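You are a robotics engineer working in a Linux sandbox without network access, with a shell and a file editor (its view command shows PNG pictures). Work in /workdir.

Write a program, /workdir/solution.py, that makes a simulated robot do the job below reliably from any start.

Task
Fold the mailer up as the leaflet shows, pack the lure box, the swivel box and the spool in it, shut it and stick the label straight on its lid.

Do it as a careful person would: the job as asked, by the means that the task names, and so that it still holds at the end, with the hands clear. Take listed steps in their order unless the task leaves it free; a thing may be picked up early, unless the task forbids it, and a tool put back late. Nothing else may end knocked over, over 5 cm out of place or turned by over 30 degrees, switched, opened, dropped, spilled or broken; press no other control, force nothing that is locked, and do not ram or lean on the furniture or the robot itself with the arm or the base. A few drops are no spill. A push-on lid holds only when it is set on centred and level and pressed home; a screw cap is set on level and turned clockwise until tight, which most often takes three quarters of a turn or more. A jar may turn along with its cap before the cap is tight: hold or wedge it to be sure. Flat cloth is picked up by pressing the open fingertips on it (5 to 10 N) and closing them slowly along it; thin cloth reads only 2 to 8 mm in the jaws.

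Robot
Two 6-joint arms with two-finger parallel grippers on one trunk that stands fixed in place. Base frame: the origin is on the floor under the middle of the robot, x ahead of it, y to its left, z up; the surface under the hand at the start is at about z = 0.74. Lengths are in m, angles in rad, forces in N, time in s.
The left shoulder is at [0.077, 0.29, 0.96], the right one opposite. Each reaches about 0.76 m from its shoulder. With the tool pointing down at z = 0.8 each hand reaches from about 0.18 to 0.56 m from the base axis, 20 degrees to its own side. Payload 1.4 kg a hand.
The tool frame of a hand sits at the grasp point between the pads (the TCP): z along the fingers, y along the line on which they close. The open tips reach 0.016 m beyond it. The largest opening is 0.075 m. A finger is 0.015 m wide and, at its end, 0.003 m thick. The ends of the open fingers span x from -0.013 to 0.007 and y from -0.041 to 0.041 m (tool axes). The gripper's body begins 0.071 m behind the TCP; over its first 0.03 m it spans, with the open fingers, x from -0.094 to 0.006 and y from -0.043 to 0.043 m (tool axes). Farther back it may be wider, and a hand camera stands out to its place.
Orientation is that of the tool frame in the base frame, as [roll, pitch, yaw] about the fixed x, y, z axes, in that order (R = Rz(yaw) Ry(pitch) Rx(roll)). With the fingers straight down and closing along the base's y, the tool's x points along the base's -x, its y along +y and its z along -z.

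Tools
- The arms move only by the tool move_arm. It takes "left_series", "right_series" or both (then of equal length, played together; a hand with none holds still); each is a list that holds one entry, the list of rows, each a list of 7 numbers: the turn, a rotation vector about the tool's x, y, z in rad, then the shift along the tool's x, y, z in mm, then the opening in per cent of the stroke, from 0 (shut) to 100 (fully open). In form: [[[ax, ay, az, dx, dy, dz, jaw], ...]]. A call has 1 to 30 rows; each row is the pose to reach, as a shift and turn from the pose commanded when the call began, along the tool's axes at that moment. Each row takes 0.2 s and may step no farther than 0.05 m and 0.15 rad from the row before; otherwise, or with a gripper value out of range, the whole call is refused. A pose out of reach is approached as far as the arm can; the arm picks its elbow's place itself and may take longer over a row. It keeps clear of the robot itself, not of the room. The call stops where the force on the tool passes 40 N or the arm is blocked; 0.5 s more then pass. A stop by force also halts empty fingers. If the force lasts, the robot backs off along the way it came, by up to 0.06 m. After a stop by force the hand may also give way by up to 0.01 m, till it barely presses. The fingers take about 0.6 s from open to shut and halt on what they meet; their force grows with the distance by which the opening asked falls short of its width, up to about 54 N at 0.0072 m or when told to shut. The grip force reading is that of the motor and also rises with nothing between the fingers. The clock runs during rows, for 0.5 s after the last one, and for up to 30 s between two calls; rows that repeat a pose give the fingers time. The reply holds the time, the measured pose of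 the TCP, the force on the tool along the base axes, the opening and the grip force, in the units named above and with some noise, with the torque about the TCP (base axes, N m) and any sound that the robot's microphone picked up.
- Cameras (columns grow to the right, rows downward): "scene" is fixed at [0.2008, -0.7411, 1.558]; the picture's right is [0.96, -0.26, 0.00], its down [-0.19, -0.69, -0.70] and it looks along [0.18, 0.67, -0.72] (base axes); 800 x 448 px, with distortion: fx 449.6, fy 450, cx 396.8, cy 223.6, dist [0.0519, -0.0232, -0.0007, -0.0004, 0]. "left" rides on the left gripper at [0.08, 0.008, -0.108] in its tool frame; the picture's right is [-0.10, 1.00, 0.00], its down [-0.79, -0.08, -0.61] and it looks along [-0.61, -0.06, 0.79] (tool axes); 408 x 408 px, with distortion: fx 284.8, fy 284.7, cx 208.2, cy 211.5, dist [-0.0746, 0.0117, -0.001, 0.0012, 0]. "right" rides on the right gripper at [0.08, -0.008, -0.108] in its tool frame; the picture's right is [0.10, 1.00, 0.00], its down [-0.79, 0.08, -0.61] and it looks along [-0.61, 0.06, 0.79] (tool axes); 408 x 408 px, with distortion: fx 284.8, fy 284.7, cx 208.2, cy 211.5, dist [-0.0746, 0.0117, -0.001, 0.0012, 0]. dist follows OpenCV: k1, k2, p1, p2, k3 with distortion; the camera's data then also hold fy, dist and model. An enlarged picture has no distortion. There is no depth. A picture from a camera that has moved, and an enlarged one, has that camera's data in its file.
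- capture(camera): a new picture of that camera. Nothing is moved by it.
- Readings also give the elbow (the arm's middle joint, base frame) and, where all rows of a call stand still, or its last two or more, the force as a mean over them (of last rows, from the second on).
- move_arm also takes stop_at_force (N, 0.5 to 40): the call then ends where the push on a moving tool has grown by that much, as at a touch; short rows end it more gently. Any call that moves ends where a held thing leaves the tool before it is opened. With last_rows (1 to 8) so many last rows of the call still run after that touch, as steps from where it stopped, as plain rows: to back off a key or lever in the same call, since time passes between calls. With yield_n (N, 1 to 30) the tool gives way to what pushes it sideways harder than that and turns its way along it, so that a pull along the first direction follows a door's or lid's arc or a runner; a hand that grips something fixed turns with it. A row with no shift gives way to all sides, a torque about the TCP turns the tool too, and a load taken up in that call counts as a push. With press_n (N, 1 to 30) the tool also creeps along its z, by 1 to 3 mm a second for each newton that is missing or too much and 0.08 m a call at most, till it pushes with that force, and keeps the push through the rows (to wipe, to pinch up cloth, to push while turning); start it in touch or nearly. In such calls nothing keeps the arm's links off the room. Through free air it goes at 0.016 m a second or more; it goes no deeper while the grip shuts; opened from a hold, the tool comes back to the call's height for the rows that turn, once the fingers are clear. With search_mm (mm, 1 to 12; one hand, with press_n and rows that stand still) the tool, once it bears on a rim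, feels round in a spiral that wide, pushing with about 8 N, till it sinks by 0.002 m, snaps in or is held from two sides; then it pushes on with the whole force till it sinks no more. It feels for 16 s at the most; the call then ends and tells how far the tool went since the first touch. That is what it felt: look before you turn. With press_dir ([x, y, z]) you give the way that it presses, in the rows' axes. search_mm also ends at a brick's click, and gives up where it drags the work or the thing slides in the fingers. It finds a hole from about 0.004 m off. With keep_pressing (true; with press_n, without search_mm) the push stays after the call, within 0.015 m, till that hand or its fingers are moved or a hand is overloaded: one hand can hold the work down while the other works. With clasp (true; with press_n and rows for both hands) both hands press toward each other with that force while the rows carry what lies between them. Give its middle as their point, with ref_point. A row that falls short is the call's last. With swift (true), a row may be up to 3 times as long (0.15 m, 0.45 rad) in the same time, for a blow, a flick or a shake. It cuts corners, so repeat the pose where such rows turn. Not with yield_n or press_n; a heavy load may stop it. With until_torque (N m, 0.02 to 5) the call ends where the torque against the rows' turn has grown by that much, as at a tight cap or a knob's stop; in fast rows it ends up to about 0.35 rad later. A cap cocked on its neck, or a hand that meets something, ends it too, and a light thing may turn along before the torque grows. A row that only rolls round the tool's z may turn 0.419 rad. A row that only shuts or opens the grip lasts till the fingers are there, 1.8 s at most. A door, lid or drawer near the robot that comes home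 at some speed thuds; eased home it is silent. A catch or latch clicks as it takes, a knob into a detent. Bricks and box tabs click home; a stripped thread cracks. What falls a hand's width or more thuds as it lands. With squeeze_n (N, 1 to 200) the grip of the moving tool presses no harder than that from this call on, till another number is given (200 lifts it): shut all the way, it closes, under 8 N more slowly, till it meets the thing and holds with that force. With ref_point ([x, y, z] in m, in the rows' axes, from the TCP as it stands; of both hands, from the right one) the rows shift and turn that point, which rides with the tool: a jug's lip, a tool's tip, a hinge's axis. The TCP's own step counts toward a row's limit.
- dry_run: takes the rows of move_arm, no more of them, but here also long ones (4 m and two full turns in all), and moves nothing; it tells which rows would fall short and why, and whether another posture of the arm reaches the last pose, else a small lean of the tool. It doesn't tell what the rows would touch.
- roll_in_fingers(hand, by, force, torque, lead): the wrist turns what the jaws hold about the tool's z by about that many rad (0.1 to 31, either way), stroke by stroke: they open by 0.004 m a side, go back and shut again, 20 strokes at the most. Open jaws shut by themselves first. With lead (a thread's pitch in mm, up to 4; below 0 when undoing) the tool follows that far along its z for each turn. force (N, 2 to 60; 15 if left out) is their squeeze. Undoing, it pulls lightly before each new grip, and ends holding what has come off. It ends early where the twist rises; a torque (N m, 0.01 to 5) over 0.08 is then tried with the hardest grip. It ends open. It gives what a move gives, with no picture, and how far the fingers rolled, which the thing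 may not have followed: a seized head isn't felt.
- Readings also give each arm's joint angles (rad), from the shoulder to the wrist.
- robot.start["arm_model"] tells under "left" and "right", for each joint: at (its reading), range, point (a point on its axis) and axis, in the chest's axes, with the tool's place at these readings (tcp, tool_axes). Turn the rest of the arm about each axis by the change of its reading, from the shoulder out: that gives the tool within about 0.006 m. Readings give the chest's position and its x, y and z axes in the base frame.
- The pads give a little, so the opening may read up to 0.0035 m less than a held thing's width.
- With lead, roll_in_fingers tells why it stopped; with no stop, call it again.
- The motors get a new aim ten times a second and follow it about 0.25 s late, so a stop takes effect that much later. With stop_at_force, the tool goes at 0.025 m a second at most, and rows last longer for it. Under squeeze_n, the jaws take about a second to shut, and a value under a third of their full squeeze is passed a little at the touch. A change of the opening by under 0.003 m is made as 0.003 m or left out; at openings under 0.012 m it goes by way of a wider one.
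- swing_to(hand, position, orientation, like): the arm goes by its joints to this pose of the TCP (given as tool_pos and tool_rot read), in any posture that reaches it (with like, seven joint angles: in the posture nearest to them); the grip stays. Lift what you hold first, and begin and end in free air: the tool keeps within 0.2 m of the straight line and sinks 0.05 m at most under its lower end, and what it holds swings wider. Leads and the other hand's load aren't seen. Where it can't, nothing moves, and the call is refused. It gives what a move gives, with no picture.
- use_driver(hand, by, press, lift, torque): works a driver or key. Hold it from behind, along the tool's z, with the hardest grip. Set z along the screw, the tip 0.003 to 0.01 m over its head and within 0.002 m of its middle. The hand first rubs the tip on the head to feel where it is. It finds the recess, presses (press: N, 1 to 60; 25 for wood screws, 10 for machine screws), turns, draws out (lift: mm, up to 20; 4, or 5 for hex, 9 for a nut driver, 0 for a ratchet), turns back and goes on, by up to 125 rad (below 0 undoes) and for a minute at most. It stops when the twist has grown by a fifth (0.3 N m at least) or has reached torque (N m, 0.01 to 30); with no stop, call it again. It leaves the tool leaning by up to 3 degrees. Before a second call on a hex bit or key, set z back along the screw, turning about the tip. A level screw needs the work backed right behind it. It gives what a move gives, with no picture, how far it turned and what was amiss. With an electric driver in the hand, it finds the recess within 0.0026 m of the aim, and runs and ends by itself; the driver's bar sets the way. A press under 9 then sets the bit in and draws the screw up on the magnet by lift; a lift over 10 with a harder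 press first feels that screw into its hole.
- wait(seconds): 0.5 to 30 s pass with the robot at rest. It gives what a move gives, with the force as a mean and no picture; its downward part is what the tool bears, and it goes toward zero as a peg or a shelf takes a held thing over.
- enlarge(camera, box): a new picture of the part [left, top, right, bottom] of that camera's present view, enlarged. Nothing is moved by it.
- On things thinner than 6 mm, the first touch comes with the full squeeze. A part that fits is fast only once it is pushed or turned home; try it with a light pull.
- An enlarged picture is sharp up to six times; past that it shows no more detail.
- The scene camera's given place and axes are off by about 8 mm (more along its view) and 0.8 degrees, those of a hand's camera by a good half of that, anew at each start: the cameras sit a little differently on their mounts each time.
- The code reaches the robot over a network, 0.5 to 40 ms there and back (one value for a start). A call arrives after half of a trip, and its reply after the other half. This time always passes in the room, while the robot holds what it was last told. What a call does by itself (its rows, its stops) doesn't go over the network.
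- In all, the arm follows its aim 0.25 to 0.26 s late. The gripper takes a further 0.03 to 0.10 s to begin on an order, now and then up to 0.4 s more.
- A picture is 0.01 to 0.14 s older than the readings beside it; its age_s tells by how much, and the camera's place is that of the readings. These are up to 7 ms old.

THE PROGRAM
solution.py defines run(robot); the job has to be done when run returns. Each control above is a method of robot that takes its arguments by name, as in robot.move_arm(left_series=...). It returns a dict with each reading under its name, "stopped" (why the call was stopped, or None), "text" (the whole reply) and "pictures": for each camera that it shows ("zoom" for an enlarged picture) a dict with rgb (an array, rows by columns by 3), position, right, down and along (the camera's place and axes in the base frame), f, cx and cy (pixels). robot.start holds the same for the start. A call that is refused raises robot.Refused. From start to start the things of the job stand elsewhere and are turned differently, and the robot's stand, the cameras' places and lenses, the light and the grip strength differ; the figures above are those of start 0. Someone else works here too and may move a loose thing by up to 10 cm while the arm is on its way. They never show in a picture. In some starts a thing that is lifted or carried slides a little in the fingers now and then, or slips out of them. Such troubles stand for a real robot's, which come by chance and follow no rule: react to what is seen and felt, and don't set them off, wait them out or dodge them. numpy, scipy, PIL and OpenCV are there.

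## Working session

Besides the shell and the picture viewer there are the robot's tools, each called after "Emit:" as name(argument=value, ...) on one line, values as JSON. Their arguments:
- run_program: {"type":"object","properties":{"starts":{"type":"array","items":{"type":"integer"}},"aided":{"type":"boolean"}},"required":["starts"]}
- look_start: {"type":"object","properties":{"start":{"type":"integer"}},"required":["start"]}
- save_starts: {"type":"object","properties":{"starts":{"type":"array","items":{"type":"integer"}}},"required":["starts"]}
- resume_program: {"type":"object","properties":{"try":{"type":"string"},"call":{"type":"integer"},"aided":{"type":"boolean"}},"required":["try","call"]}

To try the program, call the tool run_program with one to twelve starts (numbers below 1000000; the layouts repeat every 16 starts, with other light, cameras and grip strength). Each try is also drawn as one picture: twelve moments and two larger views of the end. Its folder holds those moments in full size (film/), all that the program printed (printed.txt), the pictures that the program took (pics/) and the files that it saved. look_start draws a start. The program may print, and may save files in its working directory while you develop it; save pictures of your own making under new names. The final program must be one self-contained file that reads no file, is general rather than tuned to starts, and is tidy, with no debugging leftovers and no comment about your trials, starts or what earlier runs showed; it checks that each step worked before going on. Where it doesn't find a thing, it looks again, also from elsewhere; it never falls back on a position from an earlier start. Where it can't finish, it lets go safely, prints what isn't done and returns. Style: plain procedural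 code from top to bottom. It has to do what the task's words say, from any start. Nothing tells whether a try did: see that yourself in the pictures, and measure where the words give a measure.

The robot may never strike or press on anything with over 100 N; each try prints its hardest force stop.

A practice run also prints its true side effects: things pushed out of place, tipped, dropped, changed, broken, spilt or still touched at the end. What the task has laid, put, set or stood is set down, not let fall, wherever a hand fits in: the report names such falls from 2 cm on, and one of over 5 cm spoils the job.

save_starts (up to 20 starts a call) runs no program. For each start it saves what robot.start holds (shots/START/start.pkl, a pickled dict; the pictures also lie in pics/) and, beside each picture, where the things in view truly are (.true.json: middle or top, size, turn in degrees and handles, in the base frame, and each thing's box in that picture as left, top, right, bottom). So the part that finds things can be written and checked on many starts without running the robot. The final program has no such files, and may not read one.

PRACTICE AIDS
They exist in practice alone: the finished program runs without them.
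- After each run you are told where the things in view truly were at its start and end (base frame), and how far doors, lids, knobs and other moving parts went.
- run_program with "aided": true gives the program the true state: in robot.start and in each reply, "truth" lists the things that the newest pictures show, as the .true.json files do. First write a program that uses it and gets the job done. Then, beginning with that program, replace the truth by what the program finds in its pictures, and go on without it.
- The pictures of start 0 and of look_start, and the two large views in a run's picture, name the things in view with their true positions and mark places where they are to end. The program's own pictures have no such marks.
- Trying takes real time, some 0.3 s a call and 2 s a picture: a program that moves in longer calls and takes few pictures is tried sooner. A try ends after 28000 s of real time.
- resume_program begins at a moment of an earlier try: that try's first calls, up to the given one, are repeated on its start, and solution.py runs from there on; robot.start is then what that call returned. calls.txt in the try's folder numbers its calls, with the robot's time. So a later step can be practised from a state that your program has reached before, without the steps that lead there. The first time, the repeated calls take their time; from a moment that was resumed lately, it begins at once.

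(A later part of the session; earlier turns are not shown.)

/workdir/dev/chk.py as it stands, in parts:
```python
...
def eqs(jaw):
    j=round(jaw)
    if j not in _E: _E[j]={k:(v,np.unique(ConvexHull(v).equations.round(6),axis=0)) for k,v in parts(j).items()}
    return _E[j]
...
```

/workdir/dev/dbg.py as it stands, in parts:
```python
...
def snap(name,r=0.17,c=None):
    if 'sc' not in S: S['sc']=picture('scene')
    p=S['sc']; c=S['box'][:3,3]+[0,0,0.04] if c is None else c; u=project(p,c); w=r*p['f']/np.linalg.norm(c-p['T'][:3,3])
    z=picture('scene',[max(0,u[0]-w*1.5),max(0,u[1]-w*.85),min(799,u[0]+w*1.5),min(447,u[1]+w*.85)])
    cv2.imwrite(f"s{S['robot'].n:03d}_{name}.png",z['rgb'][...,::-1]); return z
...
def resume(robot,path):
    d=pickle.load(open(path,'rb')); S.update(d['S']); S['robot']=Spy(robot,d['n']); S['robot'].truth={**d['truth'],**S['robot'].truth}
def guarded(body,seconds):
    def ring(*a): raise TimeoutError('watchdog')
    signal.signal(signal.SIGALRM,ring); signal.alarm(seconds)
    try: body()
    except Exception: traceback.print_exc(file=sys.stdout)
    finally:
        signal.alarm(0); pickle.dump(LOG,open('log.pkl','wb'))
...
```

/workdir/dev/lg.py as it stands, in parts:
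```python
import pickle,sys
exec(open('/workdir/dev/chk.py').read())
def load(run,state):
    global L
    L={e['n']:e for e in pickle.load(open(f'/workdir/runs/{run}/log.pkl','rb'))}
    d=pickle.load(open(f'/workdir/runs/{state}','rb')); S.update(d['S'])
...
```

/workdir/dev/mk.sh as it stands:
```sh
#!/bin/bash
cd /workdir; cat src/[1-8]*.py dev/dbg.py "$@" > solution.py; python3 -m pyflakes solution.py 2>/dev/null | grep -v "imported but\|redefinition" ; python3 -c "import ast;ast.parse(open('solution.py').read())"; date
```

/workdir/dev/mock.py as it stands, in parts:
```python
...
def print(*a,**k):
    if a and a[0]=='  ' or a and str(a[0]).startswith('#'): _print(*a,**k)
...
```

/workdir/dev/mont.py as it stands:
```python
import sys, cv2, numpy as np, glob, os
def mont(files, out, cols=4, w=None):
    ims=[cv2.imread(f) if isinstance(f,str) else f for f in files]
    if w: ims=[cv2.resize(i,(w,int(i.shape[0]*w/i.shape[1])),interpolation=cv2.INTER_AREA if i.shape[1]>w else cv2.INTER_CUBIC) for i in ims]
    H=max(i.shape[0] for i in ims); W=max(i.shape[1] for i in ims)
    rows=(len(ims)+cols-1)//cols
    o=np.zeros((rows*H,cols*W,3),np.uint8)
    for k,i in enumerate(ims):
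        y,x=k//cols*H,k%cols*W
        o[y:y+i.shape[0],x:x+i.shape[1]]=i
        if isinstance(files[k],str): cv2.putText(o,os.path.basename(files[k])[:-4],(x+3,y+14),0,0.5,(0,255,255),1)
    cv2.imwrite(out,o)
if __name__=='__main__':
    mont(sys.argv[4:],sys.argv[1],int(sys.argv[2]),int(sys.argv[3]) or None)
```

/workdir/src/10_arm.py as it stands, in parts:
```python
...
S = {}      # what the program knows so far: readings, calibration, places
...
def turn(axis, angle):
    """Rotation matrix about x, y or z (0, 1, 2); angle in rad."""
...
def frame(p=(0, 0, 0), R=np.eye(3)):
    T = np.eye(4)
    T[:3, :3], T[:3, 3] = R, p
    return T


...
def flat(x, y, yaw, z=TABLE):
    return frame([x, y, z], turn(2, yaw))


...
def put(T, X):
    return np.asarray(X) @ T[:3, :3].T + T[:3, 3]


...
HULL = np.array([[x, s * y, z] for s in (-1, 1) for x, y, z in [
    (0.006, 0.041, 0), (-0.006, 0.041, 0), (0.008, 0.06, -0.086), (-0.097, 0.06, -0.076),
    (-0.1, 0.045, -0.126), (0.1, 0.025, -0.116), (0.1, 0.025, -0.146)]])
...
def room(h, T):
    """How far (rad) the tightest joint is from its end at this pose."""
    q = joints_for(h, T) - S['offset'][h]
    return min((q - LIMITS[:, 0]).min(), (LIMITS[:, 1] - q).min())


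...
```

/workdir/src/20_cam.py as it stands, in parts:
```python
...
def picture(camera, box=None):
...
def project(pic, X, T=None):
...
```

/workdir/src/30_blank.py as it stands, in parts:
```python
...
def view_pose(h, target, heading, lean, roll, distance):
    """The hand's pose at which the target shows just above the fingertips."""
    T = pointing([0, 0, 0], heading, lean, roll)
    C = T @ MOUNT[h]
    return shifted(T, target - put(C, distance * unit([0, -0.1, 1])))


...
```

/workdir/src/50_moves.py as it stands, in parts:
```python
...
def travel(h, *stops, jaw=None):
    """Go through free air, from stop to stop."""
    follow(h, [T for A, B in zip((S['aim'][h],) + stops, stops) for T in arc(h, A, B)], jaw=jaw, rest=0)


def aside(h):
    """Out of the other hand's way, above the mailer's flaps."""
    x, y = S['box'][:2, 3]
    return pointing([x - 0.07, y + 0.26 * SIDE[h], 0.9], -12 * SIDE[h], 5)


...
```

Emit:
resume_program(try="049_start0", call=224, aided=true)

```text
start 0: the program ran to its end; ended at 446 s after 22 calls; force stops 0; side effects: none; picture: runs/051_start0/film.png
truly, at the start (base frame, m): mailer middle [0.403, -0.021, 0.741], turned -100.0 degrees; lure box middle [0.64, 0.154, 0.748], turned 14.0 degrees; mailer inside top [0.407, -0.022, 0.743], turned -100.0 degrees; swivel box middle [0.357, 0.381, 0.748], turned -87.0 degrees; spool middle [0.608, 0.283, 0.748], turned -90.0 degrees; label middle [0.443, -0.424, 0.815], turned -69.0 degrees; mailer left front ear middle [0.34, 0.102, 0.741], turned to -0.0 degrees (shut 90.0, open 0.0); mailer right front ear middle [0.303, -0.116, 0.741], turned to -0.0 degrees (shut 90.0, open 0.0); mailer front wall middle [0.32, -0.007, 0.741], turned to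 -0.0 degrees (shut 90.0, open 0.0); mailer left outer wall middle [0.425, 0.107, 0.741], turned to -0.0 degrees (shut 90.0, open 0.0); mailer left wall top middle [0.432, 0.147, 0.741], turned to 0.0 degrees (shut 90.0, open 0.0); mailer left inner wall middle [0.438, 0.185, 0.741], turned to 0.0 degrees (shut 90.0, open 0.0); mailer right outer wall middle [0.381, -0.149, 0.741], turned to -0.0 degrees (shut 90.0, open 0.0); mailer right wall top middle [0.374, -0.188, 0.741], turned to 0.0 degrees (shut 90.0, open 0.0); mailer right inner wall middle [0.368, -0.227, 0.741], turned to 0.0 degrees (shut 90.0, open 0.0); mailer left back ear middle [0.503, 0.074, 0.741], turned to 0.0 degrees (shut 90.0, open 0.0)
truly, at the end (base frame, m): mailer middle [0.443, -0.005, 0.741], turned -82.0 degrees; lure box middle [0.645, 0.169, 0.748], turned -1.0 degrees; mailer inside top [0.447, -0.005, 0.743], turned -82.0 degrees; swivel box middle [0.357, 0.381, 0.748], turned -87.0 degrees; spool middle [0.608, 0.283, 0.748], turned -90.0 degrees; label middle [0.443, -0.424, 0.815], turned -69.0 degrees; mailer left wall top middle [0.431, 0.084, 0.815], turned to 81.4 degrees (shut 90.0, open 0.0); mailer left outer wall middle [0.431, 0.087, 0.778], turned to 89.7 degrees (shut 90.0, open 0.0); mailer left inner wall middle [0.432, 0.08, 0.78], turned to 98.0 degrees (shut 90.0, open 0.0); mailer left lid wing middle [0.436, 0.074, 0.786], turned to 95.2 degrees (shut 90.0, open 0.0); label feeder middle [0.49, -0.406, 0.777], turned -69.0 degrees; mailer lid middle [0.444, -0.005, 0.812], turned to 91.5 degrees (shut 90.0, open 0.0); mailer front wall middle [0.396, -0.012, 0.778], turned to 89.3 degrees (shut 90.0, open 0.0); mailer tuck flap middle [0.399, -0.011,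 0.777], turned to 88.1 degrees (shut 90.0, open 0.0); mailer back wall middle [0.49, 0.001, 0.778], turned to 91.0 degrees (shut 90.0, open 0.0); mailer right lid wing middle [0.457, -0.084, 0.786], turned to 95.7 degrees (shut 90.0, open 0.0)
truly, parts that move: mailer left front ear turns from 90 (shut) to 0 (open) degrees: -0 at the start, -0 to -0 on the way, -0 at the end; mailer right front ear turns from 90 (shut) to 0 (open) degrees: -0 at the start, -0 to -0 on the way, -0 at the end; mailer front wall turns from 90 (shut) to 0 (open) degrees: -0 at the start, -0 to 89.8 on the way, 89.3 at the end; mailer left outer wall turns from 90 (shut) to 0 (open) degrees: -0 at the start, -0 to 89.7 on the way, 89.7 at the end; mailer left wall top turns from 90 (shut) to 0 (open) degrees: 0 at the start, 0 to 81.9 on the way, 81.4 at the end; mailer left inner wall turns from 90 (shut) to 0 (open) degrees: 0 at the start, 0 to 98 on the way, 98 at the end; mailer right outer wall turns from 90 (shut) to 0 (open) degrees: -0 at the start, -0 to 89.7 on the way, 89.7 at the end; mailer right wall top turns from 90 (shut) to 0 (open) degrees: 0 at the start, 0 to 81.6 on the way, 81.2 at the end
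[229] shut [ 8.  55.  10.   0.6  3. ]: M(449,0,741,y-81,t0) F=90 B=90 Lid=14 Tuck=51 lfe~=89 lbe~=89 lO~=90 lT=82 lI~=98 lW=95 rfe~=89 rbe=89 rO~=90 rT=82 rI=98 rW=96
[ 1.9 -1.1 -3.9] 0.0701
[231] shut [ 7.  75.  10.   2.4  6. ]: M(449,0,741,y-81,t0) F=90 B=90 Lid=16 Tuck=77 lfe~=89 lbe~=89 lO~=90 lT=82 lI~=98 lW=95 rfe~=89 rbe=89 rO~=90 rT=82 rI=98 rW=96
[  4.8  -3.4 -11.3] 0.0702
[233] shut [  7.  100.   10.    2.4   5.5]: M(449,0,741,y-81,t0) F=90 B=90 Lid=16 Tuck=100 lfe~=89 lbe~=89 lO~=90 lT=82 lI~=98 lW=95 rfe~=89 rbe~=89 rO=90 rT=82 rI=98 rW=96
[ 2.5 -2.6 -5.1] 0.0466
[235] shut [ 10.  120.   12.    1.2   4.5]: M(450,0,741,y-81,t0) F=90 B=91 Lid=21 Tuck=114 lfe~=89 lbe~=89 lO~=90 lT=82 lI~=98 lW=95 rfe~=89 rbe~=89 rO=90 rT=82 rI=98 rW=96
[ 1.9 -5.3 -1. ] 0.0406
[237] shut [ 36.  124.   18.    0.    4.5]: M(451,0,741,y-81,t0) F=90 B=91 Lid=36 Tuck=114 lfe~=89 lbe~=89 lO~=90 lT=82 lI~=98 lW=95 rfe~=89 rbe~=89 rO=90 rT=81 rI=98 rW=96
[ 1.  -3.8  5.6] 0.0386
[239] shut [ 62.  120.   24.    0.    4.5]: M(453,1,741,y-80,t0) F=89 B=91 Lid=62 Tuck=112 lfe~=89 lbe~=89 lO~=90 lT~=82 lI~=98 lW=95 rfe~=89 rbe=89 rO=90 rT=81 rI=98 rW=96
[ 0.7 -2.6  3.6] 0.0427
== mark in 239
[241] down: M(443,-6,741,y-82,t0) F=89 B=91 Lid=92 Tuck=88 lfe~=89 lbe~=89 lO~=90 lT~=82 lI~=98 lW=95 rfe~=89 rbe=89 rO=90 rT=81 rI=98 rW=96
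[ 4.4  0.6 -2.4]
[245] done: M(443,-5,741,y-82,t0) F=89 B=91 Lid=92 Tuck=88 lfe~=89 lbe=89 lO=90 lT=81 lI=98 lW=95 rfe~=89 rbe~=89 rO~=90 rT~=81 rI~=98 rW~=96
== mark S 246
```

View /workdir/runs/051_start0/film.png

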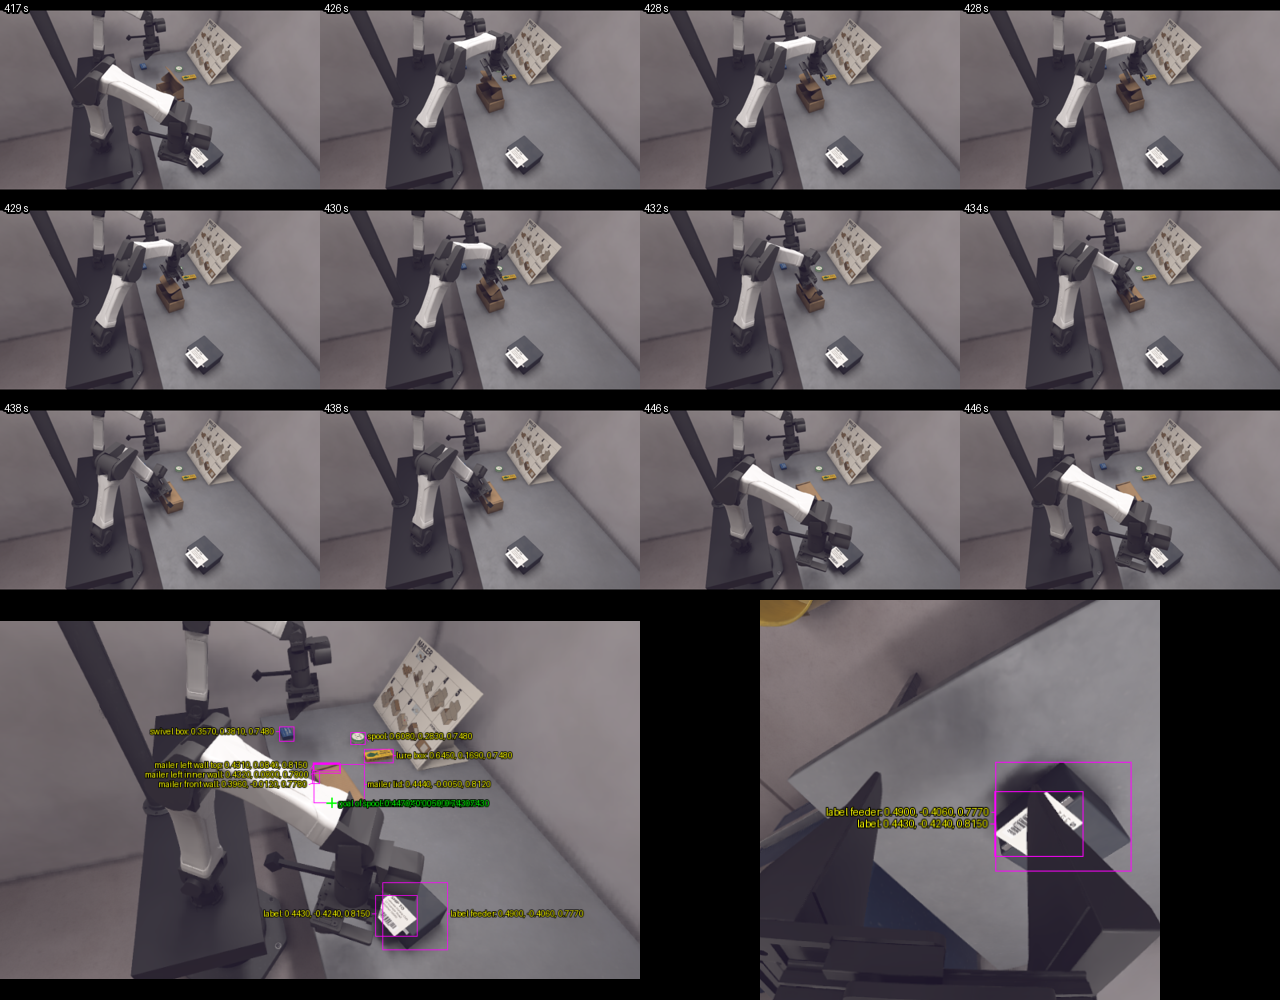

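```bash
cd /workdir
python3 - <<'E'
import json
for k in (0,1,2,3):
    d=json.load(open(f'/workdir/shots/{k}/pics/000_scene.true.json')) if __import__('os').path.exists(f'/workdir/shots/{k}/pics/000_scene.true.json') else None
    if d is None: print(__import__('os').listdir(f'/workdir/shots/{k}/pics')); break
    d=d if isinstance(d,list) else d.get('things',d)
    for t in d:
        if not t['name'].startswith('mailer ') or 'inside' in t['name']: print(k,t)
E
```

```text
0 {'name': 'mailer', 'centre': [0.403, -0.021, 0.741], 'size': [0.186, 0.095, 0.003], 'yaw': -100.0, 'tilt': 0, 'foot_top_z': [0.74, 0.743], 'box': [386, 206, 432, 265]}
0 {'name': 'lure box', 'centre': [0.64, 0.154, 0.748], 'size': [0.095, 0.036, 0.017], 'yaw': 14.0, 'tilt': 0, 'foot_top_z': [0.74, 0.757], 'box': [455, 161, 491, 183]}
0 {'name': 'mailer inside', 'top': [0.407, -0.022, 0.743], 'size': [0.142, 0.068], 'yaw': -100.0}
0 {'name': 'swivel box', 'centre': [0.357, 0.381, 0.748], 'size': [0.06, 0.042, 0.016], 'yaw': -87.0, 'tilt': 0, 'foot_top_z': [0.74, 0.756]}
0 {'name': 'spool', 'centre': [0.608, 0.283, 0.748], 'size': [0.054, 0.054, 0.017], 'yaw': -90.0, 'tilt': 0, 'foot_top_z': [0.74, 0.757], 'box': [438, 139, 456, 154]}
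0 {'name': 'label', 'centre': [0.443, -0.424, 0.815], 'size': [0.076, 0.066, 0.0], 'yaw': -69.0, 'tilt': 0, 'foot_top_z': [0.815, 0.816], 'box': [463, 340, 521, 394]}
1 {'name': 'mailer', 'centre': [0.478, -0.111, 0.741], 'size': [0.186, 0.095, 0.003], 'yaw': -173.0, 'tilt': 0, 'foot_top_z': [0.74, 0.743], 'box': [325, 200, 421, 283]}
1 {'name': 'lure box', 'centre': [0.569, 0.213, 0.748], 'size': [0.095, 0.036, 0.017], 'yaw': 32.0, 'tilt': 0, 'foot_top_z': [0.74, 0.757], 'box': [196, 303, 250, 332]}
1 {'name': 'mailer inside', 'top': [0.479, -0.115, 0.743], 'size': [0.142, 0.068], 'yaw': -173.0}
1 {'name': 'swivel box', 'centre': [0.404, 0.155, 0.748], 'size': [0.06, 0.042, 0.016], 'yaw': 34.0, 'tilt': 0, 'foot_top_z': [0.74, 0.756], 'box': [282, 340, 318, 369]}
1 {'name': 'spool', 'centre': [0.563, 0.09, 0.748], 'size': [0.054, 0.054, 0.017], 'yaw': -62.0, 'tilt': 0, 'foot_top_z': [0.74, 0.757], 'box': [259, 263, 288, 290]}
1 {'name': 'label', 'centre': [0.341, -0.488, 0.815], 'size': [0.076, 0.066, 0.0], 'yaw': -94.0, 'tilt': 0, 'foot_top_z': [0.815, 0.816], 'box': [520, 145, 563, 174]}
2 {'name': 'mailer', 'centre': [0.468, -0.023, 0.741], 'size': [0.186, 0.095, 0.003], 'yaw': -80.0, 'tilt': 0, 'foot_top_z': [0.74, 0.743], 'box': [370, 258, 435, 309]}
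2 {'name': 'lure box', 'centre': [0.467, 0.388, 0.748], 'size': [0.095, 0.036, 0.017], 'yaw': -25.0, 'tilt': 0, 'foot_top_z': [0.74, 0.757]}
2 {'name': 'mailer inside', 'top': [0.472, -0.023, 0.743], 'size': [0.142, 0.068], 'yaw': -80.0}
2 {'name': 'swivel box', 'centre': [0.696, 0.338, 0.748], 'size': [0.06, 0.042, 0.016], 'yaw': -46.0, 'tilt': 0, 'foot_top_z': [0.74, 0.756], 'box': [391, 184, 410, 197]}
2 {'name': 'spool', 'centre': [0.581, 0.271, 0.748], 'size': [0.054, 0.054, 0.017], 'yaw': 166.0, 'tilt': 0, 'foot_top_z': [0.74, 0.757], 'box': [375, 206, 391, 220]}
2 {'name': 'label', 'centre': [0.647, -0.343, 0.815], 'size': [0.076, 0.066, 0.0], 'yaw': -63.0, 'tilt': 0, 'foot_top_z': [0.815, 0.816], 'box': [504, 298, 539, 326]}
3 {'name': 'mailer', 'centre': [0.52, -0.037, 0.741], 'size': [0.186, 0.095, 0.003], 'yaw': 140.0, 'tilt': 0, 'foot_top_z': [0.74, 0.743], 'box': [352, 219, 442, 257]}
3 {'name': 'lure box', 'centre': [0.631, 0.274, 0.748], 'size': [0.095, 0.036, 0.017], 'yaw': -120.0, 'tilt': 0, 'foot_top_z': [0.74, 0.757], 'box': [364, 138, 378, 164]}
3 {'name': 'mailer inside', 'top': [0.518, -0.04, 0.743], 'size': [0.142, 0.068], 'yaw': 140.0}
3 {'name': 'swivel box', 'centre': [0.541, 0.171, 0.748], 'size': [0.06, 0.042, 0.016], 'yaw': -83.0, 'tilt': 0, 'foot_top_z': [0.74, 0.756], 'box': [353, 175, 374, 193]}
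3 {'name': 'spool', 'centre': [0.429, 0.295, 0.748], 'size': [0.054, 0.054, 0.017], 'yaw': 16.0, 'tilt': 0, 'foot_top_z': [0.74, 0.757]}
3 {'name': 'label', 'centre': [0.536, -0.369, 0.815], 'size': [0.076, 0.066, 0.0], 'yaw': -104.0, 'tilt': 0, 'foot_top_z': [0.815, 0.816], 'box': [483, 297, 540, 343]}
```

```bash
cd /workdir && cat > dev/e27.py <<'E'
def run(robot):
    def body():
        resume(robot,'/workdir/runs/051_start0/state_S.pkl'); h='right'
        c=np.array([0.443,-0.424,0.815])
        for k,(hd,le,ro,d) in enumerate(((-15,10,0,0.2),(0,45,0,0.19),(-60,40,0,0.2))):
            T=view_pose(h,c,hd,le,ro,d); print(room(h,T),put(T,HULL).min(0)*100)
            if put(T,HULL)[:,2].min()<0.80 or room(h,T)<0.03: continue
            travel(h,T,jaw=100); p=picture(h); u=project(p,c)
            z=picture(h,[u[0]-110,u[1]-110,u[0]+110,u[1]+110]); cv2.imwrite(f'lab{k}.png',z['rgb'][...,::-1])
        travel(h,aside(h)); snap('lab',0.07,c)
        print(S['robot'].truth['label'],S['robot'].truth.get('label feeder'))
    guarded(body,600)
E
dev/mk.sh dev/e27.py
```

```text
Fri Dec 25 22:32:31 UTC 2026
```

Emit:
resume_program(try="051_start0", call=246, aided=true)

```text
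start 0: the program ran to its end; ended at 458 s after 11 calls; force stops 0; side effects: none; picture: runs/052_start0/film.png
truly, at the start (base frame, m): mailer middle [0.403, -0.021, 0.741], turned -100.0 degrees; lure box middle [0.64, 0.154, 0.748], turned 14.0 degrees; mailer inside top [0.407, -0.022, 0.743], turned -100.0 degrees; swivel box middle [0.357, 0.381, 0.748], turned -87.0 degrees; spool middle [0.608, 0.283, 0.748], turned -90.0 degrees; label middle [0.443, -0.424, 0.815], turned -69.0 degrees; mailer left front ear middle [0.34, 0.102, 0.741], turned to -0.0 degrees (shut 90.0, open 0.0); mailer right front ear middle [0.303, -0.116, 0.741], turned to -0.0 degrees (shut 90.0, open 0.0); mailer front wall middle [0.32, -0.007, 0.741], turned to -0.0 degrees (shut 90.0, open 0.0); mailer left outer wall middle [0.425, 0.107, 0.741], turned to -0.0 degrees (shut 90.0, open 0.0); mailer left wall top middle [0.432, 0.147, 0.741], turned to 0.0 degrees (shut 90.0, open 0.0); mailer left inner wall middle [0.438, 0.185, 0.741], turned to 0.0 degrees (shut 90.0, open 0.0); mailer right outer wall middle [0.381, -0.149, 0.741], turned to -0.0 degrees (shut 90.0, open 0.0); mailer right wall top middle [0.374, -0.188, 0.741], turned to 0.0 degrees (shut 90.0, open 0.0); mailer right inner wall middle [0.368, -0.227, 0.741], turned to 0.0 degrees (shut 90.0, open 0.0); mailer left back ear middle [0.503, 0.074, 0.741], turned to 0.0 degrees (shut 90.0, open 0.0)
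truly, at the end (base frame, m): mailer middle [0.443, -0.005, 0.741], turned -82.0 degrees; lure box middle [0.645, 0.169, 0.748], turned -1.0 degrees; mailer inside top [0.447, -0.005, 0.743], turned -82.0 degrees; swivel box middle [0.357, 0.381, 0.748], turned -87.0 degrees; spool middle [0.608, 0.283, 0.748], turned -90.0 degrees; label middle [0.443, -0.424, 0.815], turned -69.0 degrees; mailer right wall top middle [0.455, -0.095, 0.815], turned to 81.2 degrees (shut 90.0, open 0.0); mailer left wall top middle [0.431, 0.084, 0.815], turned to 81.4 degrees (shut 90.0, open 0.0); mailer right front ear middle [0.429, -0.098, 0.777], turned to 89.4 degrees (shut 90.0, open 0.0); label feeder middle [0.49, -0.406, 0.777], turned -69.0 degrees; mailer right outer wall middle [0.456, -0.098, 0.778], turned to 89.7 degrees (shut 90.0, open 0.0); mailer right inner wall middle [0.455, -0.091, 0.78], turned to 98.2 degrees (shut 90.0, open 0.0); mailer right lid wing middle [0.457, -0.084, 0.786], turned to 95.7 degrees (shut 90.0, open 0.0); mailer left outer wall middle [0.431, 0.087, 0.778], turned to 89.7 degrees (shut 90.0, open 0.0); mailer left inner wall middle [0.432, 0.08, 0.78], turned to 98.0 degrees (shut 90.0, open 0.0); mailer right back ear middle [0.481, -0.091, 0.776], turned to 89.4 degrees (shut 90.0, open 0.0)
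truly, parts that move: mailer left front ear turns from 90 (shut) to 0 (open) degrees: -0 at the start, -0 to -0 on the way, -0 at the end; mailer right front ear turns from 90 (shut) to 0 (open) degrees: -0 at the start, -0 to 89.4 on the way, 89.4 at the end; mailer front wall turns from 90 (shut) to 0 (open) degrees: -0 at the start, -0 to 89.8 on the way, 89.3 at the end; mailer left outer wall turns from 90 (shut) to 0 (open) degrees: -0 at the start, -0 to 89.7 on the way, 89.7 at the end; mailer left wall top turns from 90 (shut) to 0 (open) degrees: 0 at the start, 0 to 81.9 on the way, 81.4 at the end; mailer left inner wall turns from 90 (shut) to 0 (open) degrees: 0 at the start, 0 to 98 on the way, 98 at the end; mailer right outer wall turns from 90 (shut) to 0 (open) degrees: -0 at the start, -0 to 89.7 on the way, 89.7 at the end; mailer right wall top turns from 90 (shut) to 0 (open) degrees: 0 at the start, 0 to 81.6 on the way, 81.2 at the end
0.7502573451170353 [ 28.4 -49.7  85.5]
0.5628963911220364 [ 22.8 -48.6  82.3]
0.8506289327696641 [ 30.9 -43.5  83. ]
{'name': 'label', 'centre': [0.443, -0.424, 0.815], 'size': [0.076, 0.066, 0.0], 'yaw': -69.0, 'tilt': 0, 'foot_top_z': [0.815, 0.816]} {'name': 'label feeder', 'centre': [0.49, -0.406, 0.777], 'size': [0.12, 0.118, 0.075], 'yaw': -69.0, 'tilt': 0, 'foot_top_z': [0.74, 0.815]}
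```

```bash
cd /workdir/runs/052_start0 && python3 ../../dev/mont.py ../../v/a.png 2 560 lab0.png lab1.png lab2.png s*_lab.png
```

```text
(no output)
```

View /workdir/v/a.png

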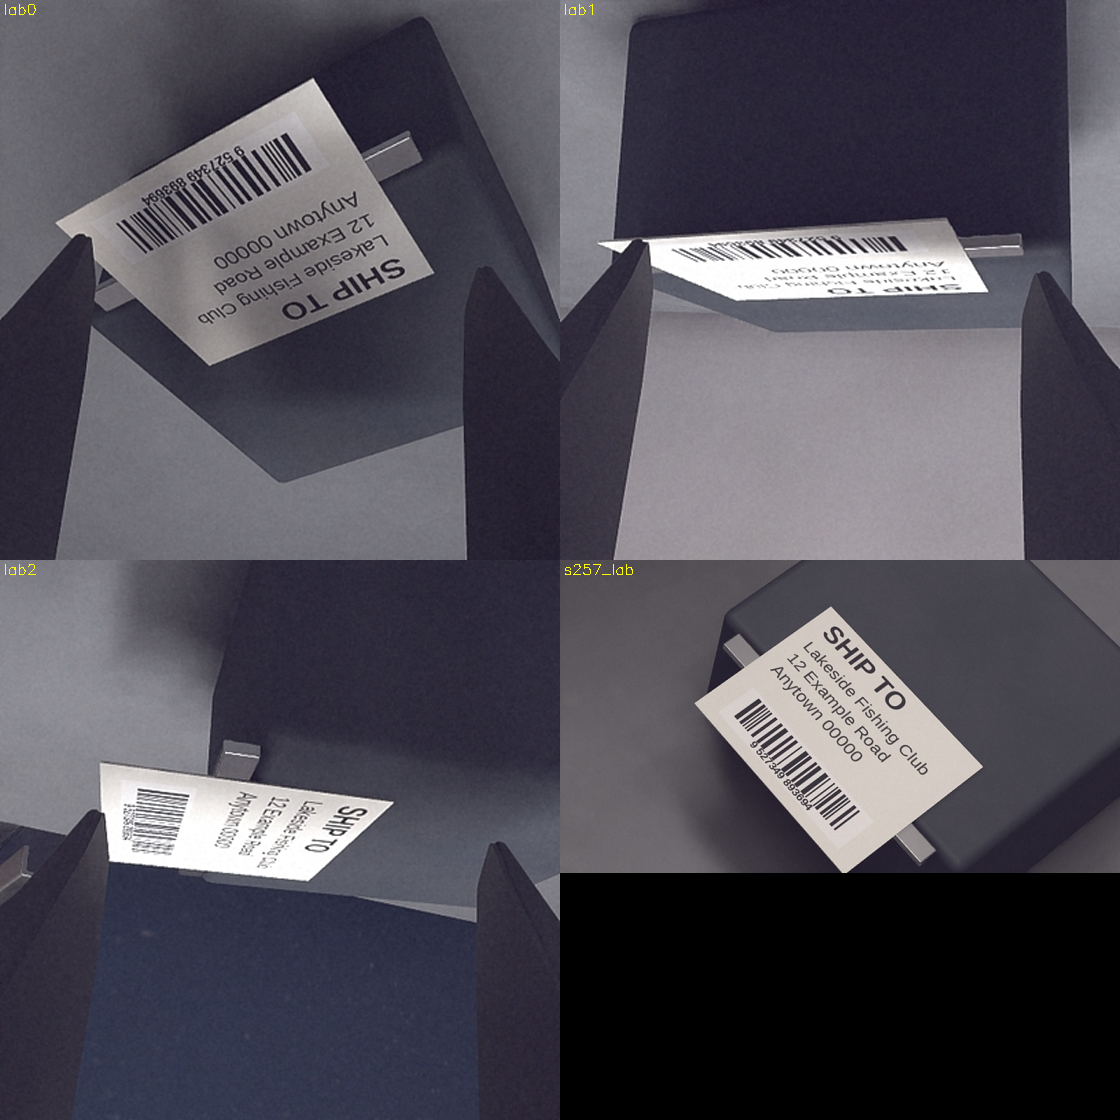

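```bash
cd /workdir && cat > /tmp/a.py <<'E'
exec(open('/workdir/dev/chk.py').read())
import json
LAB=[]
for k in range(16):
    for c in ('scene','right','left'):
        d=json.load(open(f'/workdir/shots/{k}/pics/000_{c}.true.json')); d=d if isinstance(d,list) else d['things']
        t=[t for t in d if t['name']=='label']
        if t: LAB.append((k,*t[0]['centre'][:2],t[0]['yaw'])); break
print(LAB)
def pinch(Lb,psi,dip,roll,x=0):
    # label frame: x right, y away from the overhang
    R=turn(0,-np.radians(dip))@turn(2,np.radians(90+psi))@turn(1,-np.pi/2)@turn(2,np.radians(roll))@np.diag([-1.0,1,-1])
    return Lb@frame([x,-0.023,0],R)
V=np.vstack([v for v,_ in eqs(35).values()])
for dip in (20,35):
  for roll in (90,-90):
    for psi in (-45,-20,0,20,45):
        r=[];xs=[]
        for k,x,y,yaw in LAB:
            T=pinch(flat(x,y,np.radians(yaw),0.815),psi,dip,roll); r.append(round(np.degrees(room('right',T)))); xs.append(np.linalg.norm(put(T,V)[:,:2]-[0.06,-0.3],axis=1).min())
        p=[round(np.degrees(room('right',pinch(flat(x,y-0.019,-np.pi/2,0.818),psi,dip+d,roll)))) for x,y in ((0.42,0.04),(0.46,0.0)) for d in (0,15)]
        print(dip,roll,psi,'pick',r,'base %.0f'%(min(xs)*1000),'place',p)
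E
python3 /tmp/a.py
```

```text
[(0, 0.443, -0.424, -69.0), (1, 0.341, -0.488, -94.0), (2, 0.647, -0.343, -63.0), (3, 0.536, -0.369, -104.0), (4, 0.421, -0.354, -108.0), (5, 0.396, -0.54, -66.0), (6, 0.357, -0.345, -123.0), (7, 0.435, -0.435, -57.0), (8, 0.548, -0.396, -98.0), (10, 0.347, -0.492, -93.0), (11, 0.515, -0.387, -68.0), (12, 0.492, -0.314, -64.0), (13, 0.33, -0.387, -100.0), (14, 0.408, -0.506, -80.0), (15, 0.34, -0.455, -109.0)]
20 90 -45 pick [-23, -32, 20, 17, 12, -24, 17, -30, 26, -32, -3, -5, 14, -24, 18] base 82 place [-35, -26, -27, -19]
20 90 -20 pick [-14, -50, 18, 27, 21, -8, 17, 0, 20, -45, 0, -8, -41, -12, -33] base 72 place [17, 31, 19, 32]
20 90 0 pick [-3, -15, 12, 12, -11, -54, 7, -36, 12, -9, 8, 7, -161, -6, -60] base 53 place [29, 41, 35, 46]
20 90 20 pick [-50, -38, -3, 7, -30, -21, -51, -31, 14, -39, -17, -9, -59, -56, -25] base 48 place [25, 45, 20, 42]
20 90 45 pick [-14, -17, -48, 17, -12, -41, -81, -24, 12, -17, -28, -35, -45, -12, -60] base 51 place [0, 25, 0, 26]
20 -90 -45 pick [-23, -56, 20, 5, -35, -3, -17, -14, 20, -51, -6, -14, -12, -21, -26] base 75 place [-27, -40, -27, -50]
20 -90 -20 pick [9, -20, 33, 13, -10, 27, -36, 31, 11, -15, 13, 3, -159, 12, -61] base 50 place [-42, -40, -20, -26]
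20 -90 0 pick [27, 18, 43, 8, -29, 18, -56, 19, 14, 20, 36, 28, -49, 26, -25] base 57 place [-2, -12, 6, -3]
20 -90 20 pick [17, 17, 24, 14, -16, -5, -76, 16, 26, 17, 19, 21, 8, 17, 14] base 67 place [9, 2, 7, 8]
20 -90 45 pick [-23, 7, -12, 27, 17, -47, -29, -45, 20, 4, -24, 6, 14, -29, 13] base 106 place [-3, 9, 2, 14]
35 90 -45 pick [2, 2, 15, 24, 22, -3, 27, -7, 29, 1, 16, 21, 22, 1, 23] base 97 place [-26, -23, -19, -18]
35 90 -20 pick [4, -2, 11, 46, 27, -21, 31, -12, 36, -1, 10, 15, -3, 2, 2] base 85 place [31, 30, 32, 41]
35 90 0 pick [-12, -2, 4, 37, 12, -50, 11, -38, 30, -4, -1, 5, -13, -15, -5] base 69 place [41, 55, 46, 58]
35 90 20 pick [-44, -34, -13, 31, 5, -43, -5, -52, 22, -35, -23, -16, -7, -47, 1] base 62 place [45, 54, 42, 52]
35 90 45 pick [-38, -42, -59, 20, 11, -29, -22, -25, 5, -42, -52, -58, -54, -36, -46] base 66 place [25, 37, 26, 39]
35 -90 -45 pick [9, -8, 42, -2, -31, 21, -43, 13, 17, -6, 22, 18, -3, 10, 2] base 87 place [-40, -58, -50, -58]
35 -90 -20 pick [25, 5, 51, 19, 10, 41, -30, 35, 29, 7, 35, 25, -14, 26, -5] base 64 place [-40, -36, -26, -25]
35 -90 0 pick [40, 23, 52, 28, 5, 33, -7, 34, 35, 25, 47, 40, -5, 39, 3] base 70 place [-12, -16, -3, -7]
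35 -90 20 pick [31, 31, 25, 34, 12, 10, -11, 26, 43, 31, 32, 33, 13, 31, 20] base 79 place [2, -4, 8, 4]
35 -90 45 pick [-9, 17, -12, 31, 28, -38, 5, -36, 25, 15, -17, 12, 23, -14, 23] base 115 place [9, 3, 14, 9]
```

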